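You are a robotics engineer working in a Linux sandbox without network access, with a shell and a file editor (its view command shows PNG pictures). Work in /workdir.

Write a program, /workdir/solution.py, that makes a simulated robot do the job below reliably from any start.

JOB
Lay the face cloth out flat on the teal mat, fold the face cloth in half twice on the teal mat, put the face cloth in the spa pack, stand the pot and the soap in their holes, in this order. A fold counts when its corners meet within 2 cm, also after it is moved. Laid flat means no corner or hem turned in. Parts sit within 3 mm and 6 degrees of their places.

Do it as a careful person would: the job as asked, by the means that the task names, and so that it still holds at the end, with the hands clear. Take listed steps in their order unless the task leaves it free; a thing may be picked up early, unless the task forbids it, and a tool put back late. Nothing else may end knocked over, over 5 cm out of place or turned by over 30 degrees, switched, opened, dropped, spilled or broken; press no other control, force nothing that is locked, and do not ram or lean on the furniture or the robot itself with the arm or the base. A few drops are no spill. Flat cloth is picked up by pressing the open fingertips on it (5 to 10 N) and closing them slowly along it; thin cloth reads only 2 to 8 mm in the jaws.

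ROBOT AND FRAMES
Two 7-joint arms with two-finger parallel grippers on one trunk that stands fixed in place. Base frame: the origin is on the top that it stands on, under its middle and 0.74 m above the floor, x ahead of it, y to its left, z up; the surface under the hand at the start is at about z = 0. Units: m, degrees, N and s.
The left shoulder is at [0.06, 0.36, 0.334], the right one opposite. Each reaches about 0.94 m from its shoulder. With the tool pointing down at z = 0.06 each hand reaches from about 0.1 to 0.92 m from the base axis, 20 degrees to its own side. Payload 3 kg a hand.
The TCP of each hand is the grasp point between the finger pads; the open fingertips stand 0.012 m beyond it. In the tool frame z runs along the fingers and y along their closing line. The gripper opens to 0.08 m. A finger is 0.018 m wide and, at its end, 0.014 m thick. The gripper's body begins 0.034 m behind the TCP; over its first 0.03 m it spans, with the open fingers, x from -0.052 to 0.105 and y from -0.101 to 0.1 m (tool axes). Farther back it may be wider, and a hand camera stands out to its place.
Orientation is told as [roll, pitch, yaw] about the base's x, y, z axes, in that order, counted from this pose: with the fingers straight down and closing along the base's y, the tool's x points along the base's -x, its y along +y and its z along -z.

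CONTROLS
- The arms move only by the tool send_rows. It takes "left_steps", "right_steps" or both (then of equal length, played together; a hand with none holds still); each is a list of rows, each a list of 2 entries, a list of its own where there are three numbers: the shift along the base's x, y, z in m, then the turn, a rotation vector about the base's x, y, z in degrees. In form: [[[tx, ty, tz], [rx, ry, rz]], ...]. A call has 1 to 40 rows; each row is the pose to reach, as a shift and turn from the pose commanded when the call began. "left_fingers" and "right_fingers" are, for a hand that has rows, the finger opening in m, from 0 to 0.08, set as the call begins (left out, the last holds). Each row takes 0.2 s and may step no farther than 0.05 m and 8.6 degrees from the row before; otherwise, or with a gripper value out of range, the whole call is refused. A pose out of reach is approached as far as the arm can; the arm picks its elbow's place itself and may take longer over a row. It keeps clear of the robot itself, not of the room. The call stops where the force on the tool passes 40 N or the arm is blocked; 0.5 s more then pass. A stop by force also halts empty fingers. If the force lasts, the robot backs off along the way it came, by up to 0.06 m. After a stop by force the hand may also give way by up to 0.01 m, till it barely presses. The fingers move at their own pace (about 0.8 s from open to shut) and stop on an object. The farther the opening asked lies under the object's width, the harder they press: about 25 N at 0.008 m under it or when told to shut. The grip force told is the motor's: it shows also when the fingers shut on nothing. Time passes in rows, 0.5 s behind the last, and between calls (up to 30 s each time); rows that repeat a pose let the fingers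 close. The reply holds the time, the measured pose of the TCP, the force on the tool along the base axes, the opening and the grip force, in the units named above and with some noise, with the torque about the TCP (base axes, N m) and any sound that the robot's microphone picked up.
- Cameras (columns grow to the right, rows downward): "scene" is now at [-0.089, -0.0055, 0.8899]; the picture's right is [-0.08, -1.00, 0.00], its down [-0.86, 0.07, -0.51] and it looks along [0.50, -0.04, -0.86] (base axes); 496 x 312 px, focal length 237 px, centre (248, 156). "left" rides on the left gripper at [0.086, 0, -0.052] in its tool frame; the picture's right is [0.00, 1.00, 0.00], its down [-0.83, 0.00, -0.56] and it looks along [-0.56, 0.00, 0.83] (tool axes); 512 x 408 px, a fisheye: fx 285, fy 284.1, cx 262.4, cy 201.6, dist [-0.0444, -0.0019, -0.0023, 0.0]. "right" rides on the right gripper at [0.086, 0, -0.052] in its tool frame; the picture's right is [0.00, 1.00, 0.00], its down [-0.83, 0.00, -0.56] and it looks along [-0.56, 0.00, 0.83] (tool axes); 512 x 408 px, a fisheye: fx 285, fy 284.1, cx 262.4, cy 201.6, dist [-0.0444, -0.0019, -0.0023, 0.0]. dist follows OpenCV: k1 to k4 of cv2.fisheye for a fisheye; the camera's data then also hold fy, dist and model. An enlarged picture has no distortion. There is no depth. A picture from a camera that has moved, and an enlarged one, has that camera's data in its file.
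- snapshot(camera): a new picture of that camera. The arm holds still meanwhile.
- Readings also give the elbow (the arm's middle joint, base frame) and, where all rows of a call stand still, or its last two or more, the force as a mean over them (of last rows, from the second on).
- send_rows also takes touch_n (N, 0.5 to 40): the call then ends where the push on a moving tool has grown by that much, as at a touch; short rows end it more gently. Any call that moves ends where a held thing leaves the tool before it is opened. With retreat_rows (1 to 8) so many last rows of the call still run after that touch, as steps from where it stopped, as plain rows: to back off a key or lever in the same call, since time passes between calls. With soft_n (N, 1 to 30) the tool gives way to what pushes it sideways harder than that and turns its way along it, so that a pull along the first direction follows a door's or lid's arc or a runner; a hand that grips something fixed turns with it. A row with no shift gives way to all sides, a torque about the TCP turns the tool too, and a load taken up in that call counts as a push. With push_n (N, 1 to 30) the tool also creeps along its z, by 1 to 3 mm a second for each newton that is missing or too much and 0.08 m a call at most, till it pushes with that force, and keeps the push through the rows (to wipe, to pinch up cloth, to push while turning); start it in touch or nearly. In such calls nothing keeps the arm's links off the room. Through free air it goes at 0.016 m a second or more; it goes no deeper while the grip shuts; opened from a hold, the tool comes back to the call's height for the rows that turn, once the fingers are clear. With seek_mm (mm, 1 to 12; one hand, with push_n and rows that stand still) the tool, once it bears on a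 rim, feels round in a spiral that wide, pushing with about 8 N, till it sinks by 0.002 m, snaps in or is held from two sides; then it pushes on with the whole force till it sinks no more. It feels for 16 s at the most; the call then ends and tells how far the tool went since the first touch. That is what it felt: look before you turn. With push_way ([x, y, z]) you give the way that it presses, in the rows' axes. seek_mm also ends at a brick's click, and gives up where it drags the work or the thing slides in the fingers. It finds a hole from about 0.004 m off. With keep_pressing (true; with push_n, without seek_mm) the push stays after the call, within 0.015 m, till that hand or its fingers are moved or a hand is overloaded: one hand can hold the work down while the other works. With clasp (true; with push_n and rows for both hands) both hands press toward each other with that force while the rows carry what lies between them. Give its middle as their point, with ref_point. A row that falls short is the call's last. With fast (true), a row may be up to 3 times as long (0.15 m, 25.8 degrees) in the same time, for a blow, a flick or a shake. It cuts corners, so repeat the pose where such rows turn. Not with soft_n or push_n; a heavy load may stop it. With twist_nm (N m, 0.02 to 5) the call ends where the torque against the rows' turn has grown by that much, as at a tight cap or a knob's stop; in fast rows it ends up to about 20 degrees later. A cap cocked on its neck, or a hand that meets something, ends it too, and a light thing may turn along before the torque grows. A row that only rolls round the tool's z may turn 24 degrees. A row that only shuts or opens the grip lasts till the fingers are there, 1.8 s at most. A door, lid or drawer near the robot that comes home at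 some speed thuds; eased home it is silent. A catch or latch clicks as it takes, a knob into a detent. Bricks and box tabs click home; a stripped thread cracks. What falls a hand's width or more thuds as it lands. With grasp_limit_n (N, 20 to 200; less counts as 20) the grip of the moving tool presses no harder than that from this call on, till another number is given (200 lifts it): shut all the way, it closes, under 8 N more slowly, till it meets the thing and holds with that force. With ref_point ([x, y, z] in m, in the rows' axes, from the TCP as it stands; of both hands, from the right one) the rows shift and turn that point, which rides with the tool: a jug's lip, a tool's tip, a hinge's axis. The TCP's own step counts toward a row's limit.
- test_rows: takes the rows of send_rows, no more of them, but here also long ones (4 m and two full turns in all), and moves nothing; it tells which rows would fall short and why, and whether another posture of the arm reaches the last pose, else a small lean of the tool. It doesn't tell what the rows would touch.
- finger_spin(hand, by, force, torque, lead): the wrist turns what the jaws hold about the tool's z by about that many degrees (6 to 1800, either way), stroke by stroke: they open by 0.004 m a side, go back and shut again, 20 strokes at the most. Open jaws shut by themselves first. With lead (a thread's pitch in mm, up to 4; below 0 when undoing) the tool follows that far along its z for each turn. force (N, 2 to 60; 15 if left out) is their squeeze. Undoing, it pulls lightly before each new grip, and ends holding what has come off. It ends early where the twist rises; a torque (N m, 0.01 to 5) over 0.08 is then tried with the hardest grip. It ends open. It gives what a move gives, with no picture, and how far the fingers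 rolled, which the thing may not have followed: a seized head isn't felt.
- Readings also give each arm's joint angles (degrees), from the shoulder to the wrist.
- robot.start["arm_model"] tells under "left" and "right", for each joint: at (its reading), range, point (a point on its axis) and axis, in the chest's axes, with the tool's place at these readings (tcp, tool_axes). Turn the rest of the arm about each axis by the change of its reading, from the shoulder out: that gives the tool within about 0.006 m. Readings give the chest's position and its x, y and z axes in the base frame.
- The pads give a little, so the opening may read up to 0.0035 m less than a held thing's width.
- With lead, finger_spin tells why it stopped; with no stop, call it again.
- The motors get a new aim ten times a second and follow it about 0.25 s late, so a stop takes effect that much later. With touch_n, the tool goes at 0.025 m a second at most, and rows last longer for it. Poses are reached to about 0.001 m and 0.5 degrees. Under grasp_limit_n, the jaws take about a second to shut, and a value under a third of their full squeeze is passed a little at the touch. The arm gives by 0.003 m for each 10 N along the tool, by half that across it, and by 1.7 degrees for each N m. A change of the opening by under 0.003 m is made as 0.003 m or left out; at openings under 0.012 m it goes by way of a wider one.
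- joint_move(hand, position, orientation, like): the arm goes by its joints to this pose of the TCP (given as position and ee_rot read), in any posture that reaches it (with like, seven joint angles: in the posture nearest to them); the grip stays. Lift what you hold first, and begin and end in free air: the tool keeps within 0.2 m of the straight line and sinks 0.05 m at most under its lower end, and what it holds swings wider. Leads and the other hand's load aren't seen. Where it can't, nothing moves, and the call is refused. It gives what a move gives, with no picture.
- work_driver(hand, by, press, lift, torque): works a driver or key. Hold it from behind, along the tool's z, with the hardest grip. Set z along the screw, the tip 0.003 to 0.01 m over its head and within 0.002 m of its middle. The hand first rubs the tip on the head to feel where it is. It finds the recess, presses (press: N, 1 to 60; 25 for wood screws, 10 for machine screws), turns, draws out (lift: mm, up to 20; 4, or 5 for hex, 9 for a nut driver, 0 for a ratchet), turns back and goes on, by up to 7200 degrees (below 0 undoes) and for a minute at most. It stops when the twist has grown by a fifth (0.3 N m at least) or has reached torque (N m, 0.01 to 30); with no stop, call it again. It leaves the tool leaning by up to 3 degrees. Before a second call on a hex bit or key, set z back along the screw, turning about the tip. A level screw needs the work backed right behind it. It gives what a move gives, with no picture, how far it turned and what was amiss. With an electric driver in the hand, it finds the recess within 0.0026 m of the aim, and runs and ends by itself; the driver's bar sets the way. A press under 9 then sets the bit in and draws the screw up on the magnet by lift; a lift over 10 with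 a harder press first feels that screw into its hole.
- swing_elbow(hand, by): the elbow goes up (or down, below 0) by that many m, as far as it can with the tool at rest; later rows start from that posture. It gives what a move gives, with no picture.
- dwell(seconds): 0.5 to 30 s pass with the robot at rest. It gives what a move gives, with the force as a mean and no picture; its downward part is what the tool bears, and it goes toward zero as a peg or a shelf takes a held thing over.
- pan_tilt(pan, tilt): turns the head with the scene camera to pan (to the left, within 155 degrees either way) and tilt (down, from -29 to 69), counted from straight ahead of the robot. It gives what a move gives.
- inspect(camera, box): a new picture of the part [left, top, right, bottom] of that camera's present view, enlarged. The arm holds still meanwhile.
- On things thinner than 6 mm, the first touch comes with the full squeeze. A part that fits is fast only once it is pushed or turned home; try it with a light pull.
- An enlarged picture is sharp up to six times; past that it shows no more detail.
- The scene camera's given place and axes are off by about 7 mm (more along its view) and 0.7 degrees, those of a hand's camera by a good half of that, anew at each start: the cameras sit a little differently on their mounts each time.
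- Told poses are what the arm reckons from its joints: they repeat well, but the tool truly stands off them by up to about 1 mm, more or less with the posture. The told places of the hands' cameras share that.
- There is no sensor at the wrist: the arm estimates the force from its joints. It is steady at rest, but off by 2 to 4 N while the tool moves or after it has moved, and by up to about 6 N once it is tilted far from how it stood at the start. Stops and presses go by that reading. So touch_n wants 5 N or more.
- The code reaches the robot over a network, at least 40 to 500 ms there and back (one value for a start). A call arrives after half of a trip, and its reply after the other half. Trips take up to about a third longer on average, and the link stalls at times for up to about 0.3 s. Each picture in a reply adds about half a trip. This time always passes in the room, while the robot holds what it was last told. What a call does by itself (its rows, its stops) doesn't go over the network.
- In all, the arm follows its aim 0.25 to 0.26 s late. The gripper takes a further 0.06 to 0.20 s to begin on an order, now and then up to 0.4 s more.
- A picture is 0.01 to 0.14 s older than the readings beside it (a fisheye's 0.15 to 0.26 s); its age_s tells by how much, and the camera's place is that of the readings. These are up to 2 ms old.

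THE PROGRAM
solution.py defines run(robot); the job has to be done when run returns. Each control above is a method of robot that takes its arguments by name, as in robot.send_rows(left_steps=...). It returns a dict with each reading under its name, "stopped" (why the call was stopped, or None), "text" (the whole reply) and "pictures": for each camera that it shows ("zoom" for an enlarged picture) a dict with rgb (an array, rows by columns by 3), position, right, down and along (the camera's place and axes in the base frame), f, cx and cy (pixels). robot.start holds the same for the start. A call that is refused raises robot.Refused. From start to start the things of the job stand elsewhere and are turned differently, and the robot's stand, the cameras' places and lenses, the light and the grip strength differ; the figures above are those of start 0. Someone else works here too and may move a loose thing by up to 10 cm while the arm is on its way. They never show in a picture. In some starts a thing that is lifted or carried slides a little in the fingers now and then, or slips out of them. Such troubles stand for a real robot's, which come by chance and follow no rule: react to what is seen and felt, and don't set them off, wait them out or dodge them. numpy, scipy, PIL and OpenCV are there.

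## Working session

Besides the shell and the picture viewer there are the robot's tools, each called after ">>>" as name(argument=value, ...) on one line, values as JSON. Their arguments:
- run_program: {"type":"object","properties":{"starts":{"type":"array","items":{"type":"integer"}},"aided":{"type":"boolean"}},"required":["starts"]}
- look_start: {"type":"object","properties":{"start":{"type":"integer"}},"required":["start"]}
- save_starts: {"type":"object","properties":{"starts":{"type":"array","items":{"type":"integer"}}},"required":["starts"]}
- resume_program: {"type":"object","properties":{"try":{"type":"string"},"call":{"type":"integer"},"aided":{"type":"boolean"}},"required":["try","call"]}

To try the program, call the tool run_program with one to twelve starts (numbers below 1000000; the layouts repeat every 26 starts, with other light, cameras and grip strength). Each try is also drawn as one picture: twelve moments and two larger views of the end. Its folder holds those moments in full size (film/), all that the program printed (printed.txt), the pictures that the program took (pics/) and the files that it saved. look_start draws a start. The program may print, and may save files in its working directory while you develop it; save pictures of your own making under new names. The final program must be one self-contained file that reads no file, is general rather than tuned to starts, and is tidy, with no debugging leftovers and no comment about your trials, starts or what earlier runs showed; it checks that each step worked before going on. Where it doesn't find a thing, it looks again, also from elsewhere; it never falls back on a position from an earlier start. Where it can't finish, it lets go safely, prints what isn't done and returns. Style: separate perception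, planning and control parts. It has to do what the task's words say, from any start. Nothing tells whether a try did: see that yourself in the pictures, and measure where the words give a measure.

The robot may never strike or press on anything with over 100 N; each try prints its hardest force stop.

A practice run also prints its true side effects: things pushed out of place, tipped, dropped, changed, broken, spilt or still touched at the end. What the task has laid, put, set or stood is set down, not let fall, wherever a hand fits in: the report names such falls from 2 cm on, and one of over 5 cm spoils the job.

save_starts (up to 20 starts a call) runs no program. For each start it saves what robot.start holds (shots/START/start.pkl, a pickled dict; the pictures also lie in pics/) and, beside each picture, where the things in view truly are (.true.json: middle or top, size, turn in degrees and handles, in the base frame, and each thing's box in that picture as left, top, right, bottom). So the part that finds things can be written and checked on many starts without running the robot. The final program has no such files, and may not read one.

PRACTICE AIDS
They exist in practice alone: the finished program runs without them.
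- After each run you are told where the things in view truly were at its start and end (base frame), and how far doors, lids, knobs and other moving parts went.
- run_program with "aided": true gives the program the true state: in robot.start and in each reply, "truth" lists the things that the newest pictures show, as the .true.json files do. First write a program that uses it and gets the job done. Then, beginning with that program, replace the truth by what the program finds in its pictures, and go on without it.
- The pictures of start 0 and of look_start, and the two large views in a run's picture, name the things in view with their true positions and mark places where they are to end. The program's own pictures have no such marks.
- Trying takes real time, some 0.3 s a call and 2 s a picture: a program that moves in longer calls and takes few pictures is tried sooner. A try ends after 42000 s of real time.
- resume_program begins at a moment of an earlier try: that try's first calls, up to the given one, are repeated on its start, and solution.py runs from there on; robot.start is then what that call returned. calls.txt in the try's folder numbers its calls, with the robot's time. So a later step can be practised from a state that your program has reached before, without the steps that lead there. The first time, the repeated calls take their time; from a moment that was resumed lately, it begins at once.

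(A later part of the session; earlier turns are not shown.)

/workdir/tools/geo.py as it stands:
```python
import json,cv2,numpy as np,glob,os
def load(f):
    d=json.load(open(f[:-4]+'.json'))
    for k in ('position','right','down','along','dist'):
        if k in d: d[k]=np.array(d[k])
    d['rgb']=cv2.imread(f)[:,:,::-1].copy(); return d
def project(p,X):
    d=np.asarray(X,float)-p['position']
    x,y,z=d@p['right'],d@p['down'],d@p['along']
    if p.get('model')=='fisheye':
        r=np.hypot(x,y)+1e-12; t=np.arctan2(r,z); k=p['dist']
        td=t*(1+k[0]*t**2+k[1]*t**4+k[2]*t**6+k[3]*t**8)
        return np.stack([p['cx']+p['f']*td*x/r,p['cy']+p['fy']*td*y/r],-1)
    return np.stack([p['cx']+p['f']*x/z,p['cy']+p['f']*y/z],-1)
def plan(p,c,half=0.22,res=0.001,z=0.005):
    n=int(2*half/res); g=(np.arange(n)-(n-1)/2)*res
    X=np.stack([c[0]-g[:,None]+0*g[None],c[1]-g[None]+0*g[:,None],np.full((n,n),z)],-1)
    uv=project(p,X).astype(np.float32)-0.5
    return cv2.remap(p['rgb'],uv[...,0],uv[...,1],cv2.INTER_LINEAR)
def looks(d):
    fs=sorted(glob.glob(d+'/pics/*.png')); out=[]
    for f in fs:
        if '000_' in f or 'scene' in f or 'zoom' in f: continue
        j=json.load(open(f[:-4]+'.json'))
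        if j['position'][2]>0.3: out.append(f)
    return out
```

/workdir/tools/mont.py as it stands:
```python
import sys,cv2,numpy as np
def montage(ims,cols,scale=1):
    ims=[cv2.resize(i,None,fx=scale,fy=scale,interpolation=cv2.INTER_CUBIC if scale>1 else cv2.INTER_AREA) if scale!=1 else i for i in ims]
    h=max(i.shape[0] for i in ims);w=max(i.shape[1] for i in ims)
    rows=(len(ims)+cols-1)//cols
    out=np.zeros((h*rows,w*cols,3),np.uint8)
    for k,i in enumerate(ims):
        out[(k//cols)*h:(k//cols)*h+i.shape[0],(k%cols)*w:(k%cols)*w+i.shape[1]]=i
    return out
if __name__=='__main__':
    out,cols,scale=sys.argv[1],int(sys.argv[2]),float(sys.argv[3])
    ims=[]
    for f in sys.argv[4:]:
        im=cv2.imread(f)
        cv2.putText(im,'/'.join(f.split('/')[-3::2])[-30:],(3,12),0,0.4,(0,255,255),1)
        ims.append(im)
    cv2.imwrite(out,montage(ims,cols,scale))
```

```bash
cd /workdir; for d in runs/031_start* runs/032_start*; do echo "== $d"; grep -E "VAR fold1|STR hang|STR [0-9]|STR final|LAY (turned|ready|stowed)" $d/log.txt | cut -c13-150; done; cat tools/off.py
```

```text
== runs/031_start78
VAR fold1 1230 skew seen 5 true 5 lean 30
STR 1230 lean 30 top 18 side 1 moving [-11, 6] still [-12, 6]
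LAY turned top 45 x [-12, 0, -8, 32] u [-5, 0, -2, -202] z [3, 7, 19, 3] S 204
VAR fold1 0321 skew seen -7 true -7 lean 60
STR 0321 lean 60 top 17 side -1 moving [1, 4] still [-12, 3]
== runs/031_start79
VAR fold1 1230 skew seen -4 true -1 lean 45
STR 1230 lean 45 top 17 side -1 moving [-12, -1] still [-10, -4]
LAY turned top 41 x [-10, 0, -5, -11] u [6, 0, 21, -5] z [4, 10, 17, 26] S 27
LAY stowed top 46 x [-5, 0, 0, -7] u [6, 0, 23, -9] z [8, 12, 15, 31] S 33
LAY stowed top 48 x [0, 0, 3, -5] u [5, 0, 24, -3] z [8, 13, 11, 29] S 28
LAY stowed top 61 x [-6, 0, 3, 5] u [4, 0, 32, 2] z [7, 10, 7, 22] S 33
VAR fold1 2301 skew seen -9 true -9 lean 30
STR 2301 lean 30 top 18 side -1 moving [-11, 11] still [-7, 12]
LAY turned top 50 x [-6, 0, -2, -12] u [-12, 0, -61, -83] z [3, 6, 46, 27] S 84
== runs/031_start80
VAR fold1 1230 skew seen 9 true 8 lean 60
STR 1230 lean 60 top 20 side 1 moving [6, 10] still [2, 7]
LAY turned top 39 x [2, 0, -3, 3] u [-5, 0, 1, -21] z [3, 8, 14, 23] S 23
LAY stowed top 57 x [-2, 0, -6, 5] u [-3, 0, 1, -19] z [7, 12, 18, 23] S 23
LAY stowed top 64 x [-2, 0, -10, -1] u [-5, 0, 3, -21] z [7, 13, 18, 31] S 25
LAY stowed top 63 x [-3, 0, -8, 1] u [-1, 0, -2, -17] z [7, 12, 18, 27] S 17
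VAR fold1 2103 skew seen -4 true -7 lean 45
STR 2103 lean 45 top 16 side -1 moving [-10, 10] still [-6, 12]
LAY turned top 51 x [-6, 0, 2, -10] u [-11, 0, 11, -60] z [3, 8, 19, 49] S 72
== runs/031_start81
VAR fold1 0123 skew seen -9 true -8 lean 30
STR 0123 lean 30 top 17 side -1 moving [-9, 12] still [-5, 6]
LAY turned top 40 x [-6, 0, -1, 1] u [-7, 0, 3, -11] z [3, 8, 13, 21] S 14
LAY stowed top 50 x [-10, 0, -7, -7] u [-1, 0, 9, -2] z [7, 11, 18, 26] S 11
LAY stowed top 63 x [-8, 0, -3, -1] u [11, 0, 11, 2] z [7, 9, 13, 27] S 13
LAY stowed top 66 x [-15, 0, -6, -3] u [5, 0, 8, -3] z [7, 13, 18, 38] S 16
VAR fold1 0123 skew seen -12 true -13 lean 60
STR 0123 lean 60 top 19 side -1 moving [-6, 12] still [-9, 11]
LAY turned top 42 x [-8, 0, 2, -5] u [-10, 0, 2, -6] z [3, 8, 20, 23] S 16
== runs/031_start82
VAR fold1 1230 skew seen 9 true 8 lean 45
STR 1230 lean 45 top 17 side 1 moving [-4, 7] still [-13, 4]
LAY turned top 41 x [-13, 0, -7, -6] u [-4, 0, 7, -16] z [3, 3, 17, 21] S 23
LAY stowed top 50 x [-13, 0, -10, -7] u [0, 0, 13, -15] z [7, 7, 22, 24] S 28
LAY stowed top 54 x [-12, 0, -15, -14] u [1, 0, 16, -12] z [7, 8, 22, 25] S 28
LAY stowed top 55 x [-10, 0, -10, -4] u [-1, 0, 5, -27] z [7, 7, 26, 25] S 32
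== runs/031_start83
VAR fold1 1230 skew seen 8 true 6 lean 60
STR 1230 lean 60 top 18 side 1 moving [6, 4] still [-13, 7]
LAY turned top 36 x [-12, 0, 3, 12] u [-3, 0, 15, -5] z [3, 3, 8, 17] S 24
LAY stowed top 52 x [-16, 0, -4, 3] u [5, 0, 22, 6] z [7, 7, 11, 20] S 23
LAY stowed top 57 x [-17, 0, -2, 3] u [4, 0, 20, 6] z [7, 7, 11, 20] S 22
LAY stowed top 58 x [-16, 0, -4, 0] u [6, 0, 24, 10] z [7, 7, 10, 20] S 25
VAR fold1 0321 skew seen -7 true -6 lean 45
STR 0321 lean 45 top 17 side -1 moving [-9, 12] still [-7, 15]
LAY turned top 37 x [-8, 0, 6, -6] u [-14, 0, 11, 7] z [3, 4, 10, 19] S 29
LAY stowed top 52 x [-16, 0, -3, -10] u [-11, 0, 17, 11] z [7, 7, 15, 25] S 31
LAY stowed top 56 x [-15, 0, -2, -16] u [-16, 0, 15, 15] z [7, 7, 12, 21] S 34
LAY stowed top 63 x [-22, 0, 0, -12] u [-20, 0, 15, 20] z [7, 7, 12, 26] S 41
== runs/031_start84
VAR fold1 0123 skew seen -1 true 0 lean 30
STR 0123 lean 30 top 17 side 1 moving [-7, 0] still [-5, -3]
LAY turned top 36 x [-6, 0, -4, -7] u [4, 0, 12, -5] z [5, 10, 19, 21] S 18
LAY stowed top 40 x [4, 0, -7, -13] u [-1, 0, 7, -11] z [9, 15, 24, 25] S 20
LAY stowed top 50 x [10, 0, -5, -19] u [-7, 0, 4, -6] z [8, 14, 23, 25] S 28
LAY stowed top 59 x [7, 0, -5, -14] u [-3, 0, 2, -6] z [9, 14, 23, 26] S 22
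VAR fold1 3012 skew seen 10 true 10 lean 60
STR 3012 lean 60 top 18 side 1 moving [-13, 22] still [20, 27]
LAY turned top 37 x [17, 0, 14, 6] u [-24, 0, -11, -7] z [3, 3, 7, 16] S 29
LAY stowed top 52 x [9, 0, 4, 1] u [-24, 0, -15, -10] z [7, 7, 17, 21] S 26
== runs/031_start85
VAR fold1 1230 skew seen 1 true 7 lean 30
STR 1230 lean 30 top 21 side 1 moving [-9, 15] still [-4, 13]
LAY turned top 45 x [-5, 0, -4, -11] u [-14, 0, -2, -14] z [3, 5, 15, 22] S 17
== runs/031_start86
VAR fold1 1230 skew seen 3 true 2 lean 60
STR 1230 lean 60 top 18 side 1 moving [-20, 4] still [-9, 4]
LAY turned top 37 x [-8, 0, 4, -1] u [-4, 0, 15, -27] z [3, 8, 14, 19] S 42
VAR fold1 3210 skew seen 5 true 4 lean 45
STR 3210 lean 45 top 18 side 1 moving [0, 7] still [-1, 6]
== runs/031_start87
VAR fold1 1230 skew seen 2 true 1 lean 30
STR 1230 lean 30 top 18 side 1 moving [-10, 8] still [2, 10]
LAY turned top 47 x [2, 0, -4, -10] u [-9, 0, 8, -12] z [3, 8, 15, 21] S 21
LAY stowed top 51 x [3, 0, -5, -8] u [-3, 0, 5, -19] z [7, 12, 20, 25] S 24
LAY stowed top 51 x [-1, 0, -9, -9] u [8, 0, 5, -15] z [7, 13, 20, 25] S 25
LAY stowed top 55 x [-7, 0, -13, -5] u [12, 0, 7, -20] z [7, 13, 20, 26] S 32
VAR fold1 3210 skew seen 7 true 6 lean 60
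STR 3210 lean 60 top 17 side 1 moving [0, 5] still [-6, 4]
LAY turned top 36 x [-7, 0, 4, 7] u [-4, 0, 16, 1] z [3, 8, 12, 25] S 22
LAY stowed top 42 x [-12, 0, -4, 5] u [4, 0, 21, 6] z [7, 12, 16, 28] S 21
LAY stowed top 53 x [-10, 0, -2, 5] u [-6, 0, 23, 12] z [7, 11, 13, 26] S 30
LAY stowed top 59 x [-13, 0, -3, 5] u [-4, 0, 20, 9] z [7, 12, 15, 27] S 26
== runs/031_start88
VAR fold1 1230 skew seen 9 true 6 lean 45
STR 1230 lean 45 top 17 side 1 moving [-19, 6] still [-11, 9]
LAY turned top 44 x [-11, 0, 0, -11] u [-7, 0, 4, -19] z [3, 8, 16, 20] S 25
LAY stowed top 55 x [-18, 0, 1, -2] u [-7, 0, 3, -21] z [7, 7, 19, 23] S 24
LAY stowed top 56 x [-15, 0, 0, 1] u [-5, 0, 5, -22] z [7, 9, 19, 28] S 27
LAY stowed top 65 x [-21, 0, 2, -3] u [-29, 0, 9, -12] z [7, 7, 12, 24] S 44
VAR fold1 3012 skew seen 4 true 5 lean 30
STR 3012 lean 30 top 17 side 1 moving [-11, 10] still [-10, 12]
VAR fold1 3012 skew seen 7 true 5 lean 60
STR 3012 lean 60 top 18 side 1 moving [2, 7] still [-4, 11]
LAY turned top 41 x [-6, 0, -6, 1] u [-9, 0, 6, -9] z [3, 7, 14, 18] S 17
LAY stowed top 45 x [-18, 0, -6, 2] u [2, 0, 2, -16] z [8, 8, 18, 22] S 27
LAY stowed top 56 x [-19, 0, -9, 2] u [12, 0, 4, -19] z [9, 8, 19, 21] S 37
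LAY stowed top 43 x [-27, 0, -10, 7] u [35, 0, 11, -12] z [11, 8, 17, 18] S 58
== runs/031_start90
VAR fold1 1230 skew seen 6 true 6 lean 60
STR 1230 lean 60 top 21 side 1 moving [-7, 10] still [9, 9]
LAY turned top 56 x [7, 0, -1, -1] u [-7, 0, 7, -17] z [3, 9, 15, 21] S 24
LAY stowed top 56 x [1, 0, -3, 1] u [-3, 0, 5, -19] z [7, 12, 19, 25] S 24
LAY stowed top 60 x [3, 0, -5, -1] u [-3, 0, 4, -17] z [7, 12, 19, 28] S 21
LAY stowed top 63 x [5, 0, -3, -5] u [-5, 0, 1, -25] z [7, 13, 20, 24] S 27
VAR fold1 2103 skew seen -3 true -5 lean 45
STR 2103 lean 45 top 17 side -1 moving [-5, 6] still [-14, 6]
LAY turned top 30 x [-13, 0, -1, -2] u [-6, 0, 13, -3] z [3, 8, 17, 22] S 22
LAY stowed top 53 x [-12, 0, 1, 0] u [-3, 0, 12, -4] z [7, 12, 20, 25] S 20
LAY stowed top 62 x [-19, 0, 1, 0] u [7, 0, 13, -9] z [9, 8, 19, 23] S 24
LAY stowed top 60 x [-18, 0, -1, -2] u [4, 0, 12, -2] z [8, 9, 20, 25] S 19
LAY stowed top 56 x [-20, 0, -4, 2] u [3, 0, 15, -7] z [8, 9, 14, 32] S 24
LAY stowed top 62 x [-30, 0, -3, 9] u [-11, 0, 13, -23] z [7, 24, 30, 53] S 42
== runs/032_start104
VAR fold1 3012 skew seen 5 true 4
STR hang    3012 top 17 side 1 bottom [61, 6] moving [-26, 15] still [-7, 14]
STR final   3012 top 17 side 1 bottom [60, 7] moving [-26, 15] still [-7, 14]
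LAY turned  top 37 at [82, 80] x [-8, 0, -1, -28] u [-13, 0, -1, -9] z [3, 5, 16, 21] S 29
LAY ready   top 36 at [82, 79] x [-8, 0, -2, -28] u [-13, 0, -1, -8] z [3, 5, 16, 21] S 29
LAY stowed  top 45 at [82, 78] x [-21, 0, -2, -24] u [-5, 0, -3, -20] z [7, 7, 17, 26] S 31
== runs/032_start105
VAR fold1 3012 skew seen 1 true 3
STR hang    3012 top 16 side 1 bottom [63, 1] moving [-12, 3] still [-10, 4]
STR final   3012 top 17 side 1 bottom [64, -2] moving [-12, 5] still [-11, 5]
LAY turned  top 55 at [76, 78] x [-11, 0, 3, -9] u [-4, 0, 0, -72] z [3, 5, 16, 47] S 73
LAY ready   top 36 at [76, 77] x [-11, 0, 3, 1] u [-3, 0, 1, -16] z [3, 5, 14, 20] S 17
LAY stowed  top 45 at [76, 70] x [-12, 0, -1, -2] u [-6, 0, 0, -19] z [7, 9, 19, 24] S 19
== runs/032_start106
VAR fold1 3012 skew seen 10 true 8
STR hang    3012 top 16 side 1 bottom [64, 3] moving [-9, 6] still [-11, 7]
STR final   3012 top 16 side 1 bottom [66, 1] moving [-8, 8] still [-10, 6]
LAY turned  top 63 at [74, 72] x [-11, 0, 0, -4] u [-6, 0, 4, -76] z [3, 6, 14, 32] S 80
LAY ready   top 33 at [74, 69] x [-11, 0, -1, -2] u [-6, 0, 5, -1] z [3, 6, 13, 21] S 15
LAY stowed  top 44 at [78, 63] x [-13, 0, -6, -8] u [-4, 0, 15, -1] z [7, 9, 18, 27] S 20
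== runs/032_start107
VAR fold1 3012 skew seen 0 true 1
STR final   3012 top 16 side 1 bottom [63, 1] moving [-11, 4] still [-12, 4]
LAY turned  top 36 at [74, 77] x [-10, 0, 1, -3] u [-3, 0, 1, -16] z [3, 5, 14, 21] S 17
LAY ready   top 35 at [76, 78] x [-11, 0, 0, -3] u [-4, 0, 0, -17] z [3, 5, 14, 21] S 17
LAY stowed  top 43 at [77, 74] x [-12, 0, -4, -11] u [0, 0, -1, -16] z [7, 10, 19, 25] S 19
== runs/032_start108
VAR fold1 3012 skew seen 10 true 11
STR hang    3012 top 16 side 1 bottom [65, 3] moving [-7, 8] still [-11, 7]
STR final   3012 top 16 side 1 bottom [66, 0] moving [-6, 8] still [-11, 7]
LAY turned  top 35 at [71, 75] x [-11, 0, 7, 6] u [-7, 0, 2, -10] z [3, 5, 14, 19] S 20
LAY ready   top 32 at [71, 76] x [-11, 0, 6, 7] u [-7, 0, 1, -12] z [3, 5, 13, 19] S 19
== runs/032_start109
VAR fold1 2301 skew seen -7 true -7
STR hang    2301 top 16 side -1 bottom [61, 4] moving [-11, 7] still [-13, 9]
STR final   2301 top 17 side -1 bottom [63, 1] moving [-10, 8] still [-13, 9]
LAY turned  top 37 at [73, 80] x [-12, 0, 1, -2] u [-7, 0, -5, -18] z [3, 3, 20, 22] S 18
LAY ready   top 36 at [75, 73] x [-14, 0, 0, -2] u [-3, 0, -1, -14] z [3, 4, 18, 22] S 16
LAY stowed  top 51 at [80, 71] x [-18, 0, -8, -7] u [-4, 0, -3, -17] z [7, 7, 22, 25] S 18
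== runs/032_start110
VAR fold1 3012 skew seen 3 true 1
STR hang    3012 top 17 side 1 bottom [64, 1] moving [-8, 4] still [-11, 6]
STR final   3012 top 17 side 1 bottom [65, -1] moving [-7, 4] still [-11, 6]
LAY turned  top 57 at [64, 78] x [-11, 0, 14, 2] u [-5, 0, -61, -79] z [3, 4, 36, 29] S 79
LAY ready   top 33 at [73, 71] x [-12, 0, 3, 3] u [-5, 0, 10, -9] z [3, 4, 19, 20] S 21
LAY stowed  top 50 at [76, 64] x [-9, 0, -4, -2] u [-6, 0, 15, -6] z [7, 10, 24, 25] S 21
== runs/032_start111
== runs/032_start112
VAR fold1 0321 skew seen -8 true -8
STR hang    0321 top 17 side -1 bottom [60, 5] moving [-6, 7] still [-11, 8]
STR final   0321 top 17 side -1 bottom [60, 7] moving [-6, 8] still [-12, 7]
LAY turned  top 35 at [69, 74] x [-12, 0, -1, -5] u [-7, 0, 0, -26] z [3, 8, 14, 30] S 26
LAY ready   top 33 at [66, 80] x [-11, 0, -1, 0] u [-7, 0, 0, -22] z [3, 8, 14, 26] S 22
LAY stowed  top 50 at [71, 75] x [-15, 0, -3, 2] u [-4, 0, 2, -27] z [7, 8, 18, 29] S 29
== runs/032_start113
VAR fold1 3012 skew seen 8 true 8
STR hang    3012 top 16 side 1 bottom [65, 3] moving [-9, 6] still [-11, 7]
STR final   3012 top 17 side 1 bottom [67, 2] moving [-8, 6] still [-11, 8]
LAY turned  top 58 at [74, 79] x [-12, 0, 3, -2] u [-7, 0, -1, -76] z [3, 5, 14, 37] S 76
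LAY ready   top 35 at [72, 79] x [-12, 0, 3, 2] u [-7, 0, -1, -14] z [3, 5, 13, 19] S 16
LAY stowed  top 40 at [81, 69] x [-18, 0, -4, -7] u [4, 0, 1, -13] z [8, 7, 18, 24] S 20
== runs/032_start114
VAR fold1 3012 skew seen 2 true 6
STR hang    3012 top 16 side 1 bottom [63, 3] moving [-10, 6] still [-10, 8]
STR final   3012 top 16 side 1 bottom [63, 4] moving [-9, 6] still [-10, 9]
LAY turned  top 59 at [73, 74] x [-12, 0, 0, -8] u [-7, 0, 1, -79] z [3, 4, 16, 37] S 80
LAY ready   top 35 at [73, 75] x [-12, 0, -2, -4] u [-7, 0, 2, -11] z [3, 5, 12, 20] S 14
LAY stowed  top 40 at [80, 75] x [-16, 0, -7, -12] u [3, 0, 1, -14] z [7, 7, 19, 26] S 18
== runs/032_start116
VAR fold1 3012 skew seen 9 true 10
STR final   3012 top 17 side 1 bottom [64, 2] moving [-8, 6] still [-12, 7]
LAY turned  top 36 at [74, 80] x [-12, 0, 2, 0] u [-6, 0, -4, -19] z [3, 3, 20, 23] S 19
LAY ready   top 35 at [75, 82] x [-13, 0, 1, 0] u [-7, 0, -4, -19] z [3, 3, 18, 21] S 19
"""Offline helpers: load the program's parts and saved pictures."""
import sys,glob,json,os,types,numpy as np,cv2
sys.path.insert(0,'/workdir/tools')
from geo import load
from mont import montage
from scipy.spatial.transform import Rotation as Rot
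M=types.ModuleType('M'); sys.modules['M']=M
exec(compile(''.join(open(f).read() for f in sorted(glob.glob('/workdir/src/parts/[a-y]_*.py'))),'main','exec'),M.__dict__)
CAM=np.array([[0,1,0],[-0.829,0,-0.559],[-0.559,0,0.829]]); DOWN=np.diag([-1.,1,-1])
def view(f,cams):
    p=load(f); kind=f[:-4].split('_')[-1]
    if kind in('scene','zoom'): return M.View(p,cams['scene'])
    T=np.array([p['right'],p['down'],p['along']]).T@CAM
    return M.View(p,cams[kind],Rot.from_matrix(T@DOWN))
def cams(): return {k:M.Camera() for k in('scene','left','right')}
def truth(s,n,k='centre'):
    return next((t for t in json.load(open(f'/workdir/shots/{s%26}/pics/000_scene.true.json'))['things'] if t['name']==n and k in t),None)
def plan(v,c,half,res,z):
    n=int(2*half/res); g=(np.arange(n)-(n-1)/2)*res
    X=np.stack([c[0]-g[:,None]+0*g[None],c[1]-g[None]+0*g[:,None],np.full((n,n),z)],-1)
    uv=v.project(X).astype(np.float32)-0.5
    im=cv2.remap(np.asarray(v.picture['rgb'],np.uint8),uv[...,0],uv[...,1],cv2.INTER_CUBIC)[:,:,::-1].copy()
    return im,(lambda p:(int(round((c[1]-p[1])/res+(n-1)/2)),int(round((c[0]-p[0])/res+(n-1)/2))))
import pickle
class Run:
    """A try made with the development wrapper."""
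    def __init__(s,d):
        s.d=d if d.startswith('/') else '/workdir/runs/'+d; s.start=int(s.d.split('start')[-1]); R=pickle.load(open(s.d+'/rec.pkl','rb')); s.rec=R['rec']; s.notes=R.get('notes')
        s.cams={k:M.Camera(c,m) for k,(c,m) in R['cams'].items()}; s.log=open(s.d+'/log.txt').read().split('\n')
        fs=sorted((f for f in glob.glob(s.d+'/pics/*.png') if not os.path.basename(f).startswith('000_')),key=lambda f:int(os.path.basename(f).split('_')[0]))
        if 'VAR 0' in s.log[0]: fs=fs[-len(s.rec):]
        for r,f in zip(s.rec,fs):
            assert f[:-4].split('_')[-1]==('zoom' if r['control']=='inspect' else r['camera']),(f,r['n'],r['camera'])
            r['file']=f
    def file(s,r): return r['file']
    def view(s,r): return M.View(load(s.file(r)),s.cams[r['camera']],None if r['pose'] is None else M.orientation(r['pose']))
    def at(s,n): return next(r for r in s.rec if r['n']==n)
    def lines(s,pat):
        import re; return [(int(l[:4]),l) for l in s.log if re.search(pat,l) and l[:4].strip().isdigit()]
def tru(r,name,key='centre'): return next((t for t in r['truth'] if t['name']==name and key in t),None)
def runs(*ns): return [Run(d) for n in ns for d in sorted(glob.glob('/workdir/runs/%03d_start*'%n),key=lambda d:int(d.split('start')[-1])) if os.path.exists(d+'/rec.pkl')]
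```

```bash
cd /workdir; for s in 108 116 113; do echo "== $s"; grep -n -A14 ">> stow" runs/032_start$s/log.txt | cut -c1-200; done; echo; grep -v "gather\|carried" runs/032_start111/log.txt | cut -c1-220 | head -70
```

```text
== 108
== 116
== 113
76: 187  312.5 >> stow
77- 188  314.9    TXT send_rows left hand out of reach, approached as far as the arm can: row 5 (row 5: the arm would meet the robot's body; short by 0.009 m and 7.0 degrees)
78- 188  314.9 SETBACK a pose is out of reach
79- 188  314.9 >> unwind
80- 194  331.1 gather l [494, 45, 23] w14.5 g42
81- 194  331.1 pinch l [494, 45, 23] w14.5 g42
82- 195  335.6 carried l w13.0 g36
83- 202  349.0 stack 5 size [153, 148] area 0.231 ledge x+ 0 y- 13 y+ 0 TRUE open 0.26 top 40 x [1, 3, -11, 7] y [8, 4, -2, -10] z [7, 18, 24, 8] SPREAD 20
84- 203  349.0 RES stow size [153, 148] area 0.231 ledge x+ 0 y- 13 y+ 0 off [6, -5] yaw 4 TRUE [575, 340] 93.0 tilt 0 foot 0.0 TRUE open 0.26 top 40 x [1, 3, -11, 7] y [8, 4, -2, -10] z [7, 18, 24, 8
85- 203  349.0 LAY stowed  top 40 at [81, 69] x [-18, 0, -4, -7] u [4, 0, 1, -13] z [8, 7, 18, 24] S 20
86- 212  361.8 END real 2269 s

   0    0.0 >> survey
  13   12.1 mat [500.3, -9.9] 0.0 z0.0 {'name': 'teal mat', 'top': [0.5, -0.01, 0.0], 'size': [0.39, 0.39], 'yaw': 90.0}
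  23   26.4 pack [577.9, 336.7] 91.1 z0.0 TRUE [578, 337] 91.0 tilt 0 foot 0.0
  23   26.4 >> lay_from_tray
  28   33.6 tray [471.6, -229.4] 117.0 z0.0 True TRUE [470, -231] 117.0 tilt 0 foot 0.0
  36   56.3 tray [509.5, -321.0] 115.5 z0.0 True TRUE [507, -324] 117.0 tilt 0 foot 0.0
  45   73.2 pinch l [418, -315, 21] w4.4 g19
  54   90.2 pinch r [544, -252, 22] w4.9 g21
  57   98.1 stretched 270
  64  106.6 cloth area 0.626 corners [([618, -193], 89), ([667, 53], 119), ([614, 88], 124), ([414, 75], 84), ([485, -217], 85)]  TRUE open 0.66 top 36 sides [200, 300, 119, 220] mid [507, -37]
  64  106.6 >> lay_again
  69  115.4 pinch l [643, 41, 21] w5.2 g13 r [598, -173, 18] w6.5 g14
  71  121.7 stretched 267
  78  130.5 cloth area 0.716 corners [([551, -193], 82), ([678, -112], 109), ([648, 153], 133), ([615, 194], 95), ([370, 24], 84)]  TRUE open 0.75 top 24 sides [298, 279, 136, 250] mid [522, -8]
  78  130.5 >> lay_again
  83  139.7 pinch l [626, 134, 15] w4.9 g21 r [654, -97, 18] w5.2 g13
  85  145.8 stretched 288
  92  155.0 cloth area 0.709 corners [([554, -190], 86), ([677, -93], 120), ([645, 190], 121), ([598, 188], 138), ([387, 44], 84)]  TRUE open 0.74 top 32 sides [266, 285, 156, 227] mid [525, 2]
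  92  155.0 >> lay_again
  97  164.0 pinch l [421, 44, 16] w4.7 g21 r [654, -67, 18] w8.1 g22
  99  171.0 stretched 306
 106  180.6 cloth area 0.546 corners [([531, -103], 123), ([588, 18], 90), ([343, 167], 21), ([362, -174], 87)]  TRUE open 0.57 top 32 c0-c3 [-238, 153, 0] c1-c2 [74, -32, -6]
 106  180.6 >> draw_out
 114  198.3 pinch l [555, 11, 16] w7.0 g3
 114  198.3 >> drape
 115  202.8 SETBACK the fingers lost their hold
 123  215.4    TXT send_rows left hand out of reach, approached as far as the arm can: row 13 (row 13: the arm is stretched; short by 0.009 m and 3.0 degrees)
 123  215.4 SETBACK a pose is out of reach
 123  215.4 >> unwind
 126  225.0    TXT send_rows left hand out of reach, approached as far as the arm can: row 15 (row 15: the arm is stretched; short by 0.012 m and 0.0 degrees)
 126  225.0 SETBACK a pose is out of reach
 127  229.1 END real 1417 s
```

```bash
cd /workdir; for s in 108 116; do echo "== $s"; grep -B3 -A3 "out of reach, app" runs/032_start$s/log.txt | cut -c1-200; tail -5 runs/032_start$s/log.txt | cut -c1-200; done; sed -n 180,192p runs/032_start113/calls.txt | cut -c1-260; grep -h "END real" runs/03[12]_start*/log.txt
```

```text
== 108
 214  303.8 pack [578.5, 340.6] 88.5 z0.0 TRUE [576, 343] 89.0 tilt 0 foot 0.0
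 220  313.2 stack 4 size [162, 158] area 0.266 ledge x+ 0 y- 10 y+ 6 TRUE open 0.29 top 32 x [1, -5, -7, 11] y [4, 6, -7, -4] z [5, 13, 19, 3] SPREAD 19
 221  313.2 LAY ready   top 32 at [71, 76] x [-11, 0, 6, 7] u [-7, 0, 1, -12] z [3, 5, 13, 19] S 19
 226  318.1    TXT send_rows left hand out of reach, approached as far as the arm can: row 1 (row 1: the arm would meet the robot's body; short by 0.005 m and 0.0 degrees)
 226  318.1 SETBACK a pose is out of reach
 226  318.1 >> unwind
 227  318.9    TXT send_rows left hand out of reach, approached as far as the arm can: row 1 (row 1: the arm would meet the robot's body; short by 0.022 m and 0.0 degrees)
 227  318.9 SETBACK a pose is out of reach
 229  325.6    TXT send_rows left hand out of reach, approached as far as the arm can: row 18 (row 18: the arm would meet the robot's body; short by 0.013 m and 5.0 degrees)
 229  325.6 SETBACK a pose is out of reach
 230  329.8 END real 1996 s
 227  318.9    TXT send_rows left hand out of reach, approached as far as the arm can: row 1 (row 1: the arm would meet the robot's body; short by 0.022 m and 0.0 degrees)
 227  318.9 SETBACK a pose is out of reach
 229  325.6    TXT send_rows left hand out of reach, approached as far as the arm can: row 18 (row 18: the arm would meet the robot's body; short by 0.013 m and 5.0 degrees)
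 229  325.6 SETBACK a pose is out of reach
 230  329.8 END real 1996 s
== 116
 170  270.1 pack [581.8, 338.3] 94.2 z0.0 TRUE [582, 338] 94.0 tilt 0 foot 0.0
 176  280.4 stack 4 size [154, 153] area 0.184 ledge x+ 0 y- 12 y+ 0 TRUE open 0.28 top 35 x [-2, -4, -6, 11] y [8, 4, -11, -1] z [3, 18, 21, 3] SPREAD 19
 177  280.4 LAY ready   top 35 at [75, 82] x [-13, 0, 1, 0] u [-7, 0, -4, -19] z [3, 3, 18, 21] S 19
 182  286.5    TXT send_rows left hand out of reach, approached as far as the arm can: row 2 (row 2: the arm would meet the robot's body; short by 0.029 m and 0.0 degrees)
 182  286.5 SETBACK a pose is out of reach
 182  286.5 >> unwind
 185  297.9    TXT send_rows left hand out of reach, approached as far as the arm can: row 19 (row 19: the arm would meet the robot's body; short by 0.017 m and 7.0 degrees)
 185  297.9 SETBACK a pose is out of reach
 186  302.3 END real 1628 s
 182  286.5 SETBACK a pose is out of reach
 182  286.5 >> unwind
 185  297.9    TXT send_rows left hand out of reach, approached as far as the arm can: row 19 (row 19: the arm would meet the robot's body; short by 0.017 m and 7.0 degrees)
 185  297.9 SETBACK a pose is out of reach
 186  302.3 END real 1628 s
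180 305.0 s send_rows
181 306.2 s dwell
182 306.5 s snapshot
183 306.8 s inspect
184 311.3 s send_rows
185 312.5 s dwell
186 312.7 s snapshot
187 313.0 s inspect
188 314.9 s send_rows
189 316.0 s send_rows
190 320.0 s joint_move
191 324.0 s send_rows
192 326.8 s send_rows
 267  530.4 END real 2974 s
 290  507.9 END real 3284 s
 322  584.5 END real 4032 s
 335  712.5 END real 4324 s
 346  679.4 END real 4659 s
 353  607.9 END real 4418 s
 349  628.7 END real 4622 s
 319  707.4 END real 4548 s
 248  492.1 END real 3238 s
 393  659.6 END real 4581 s
 371  614.8 END real 4215 s
 388  650.9 END real 4755 s
 182  280.2 END real 1637 s
 235  358.8 END real 2208 s
 242  353.9 END real 2053 s
 192  333.3 END real 2052 s
 230  329.8 END real 1996 s
 240  315.5 END real 2016 s
 188  321.9 END real 2096 s
 127  229.1 END real 1417 s
 243  350.0 END real 2228 s
 212  361.8 END real 2269 s
 224  336.6 END real 2030 s
 186  302.3 END real 1628 s
```

```bash
cd /workdir; cat /tmp/fl.py; python3 /tmp/fl.py runs/032_start* runs/031_start* 2>&1 | cut -c1-220 | head -80
```

```text
import sys; sys.path.insert(0,'/workdir/tools')
from off import *
rows=[]
for d in sys.argv[1:]:
    R=Run(d); n0=R.lines('LAY stowed')[0][0]; ims=[]
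    for n,l in R.lines('cloth area'):
        if n<n0: continue
        r=[r for r in R.rec if r['n']<=n and r['control']=='snapshot'][-1]; t=tru(r,'face cloth')
        if not t: continue
        im,px=plan(R.view(r),np.array(t['centre'][:2]),0.21,0.0024,0.006)
        for i,q in enumerate(t['own_corners']): cv2.circle(im,px(q),2,(0,255,255),-1)
        cv2.putText(im,'%d:%d %.2f'%(R.start,n,t['lies_open']),(3,12),0,0.4,(255,255,255),1); ims.append(im)
    ims=ims[:11]; ims+=[np.zeros_like(ims[0])]*(11-len(ims)); rows.append(np.hstack(ims))
cv2.imwrite('/workdir/view/m.png',np.vstack(rows))
Traceback (most recent call last):
  File "/tmp/fl.py", line 5, in <module>
    R=Run(d); n0=R.lines('LAY stowed')[0][0]; ims=[]
  File "/workdir/tools/off.py", line 28, in __init__
    s.d=d if d.startswith('/') else '/workdir/runs/'+d; s.start=int(s.d.split('start')[-1]); R=pickle.load(open(s.d+'/rec.pkl','rb')); s.rec=R['rec']; s.notes=R.get('notes')
                                                                                                           ~~~~^^^^^^^^^^^^^^^^^^^^^
FileNotFoundError: [Errno 2] No such file or directory: '/workdir/runs/runs/032_start104/rec.pkl'
```

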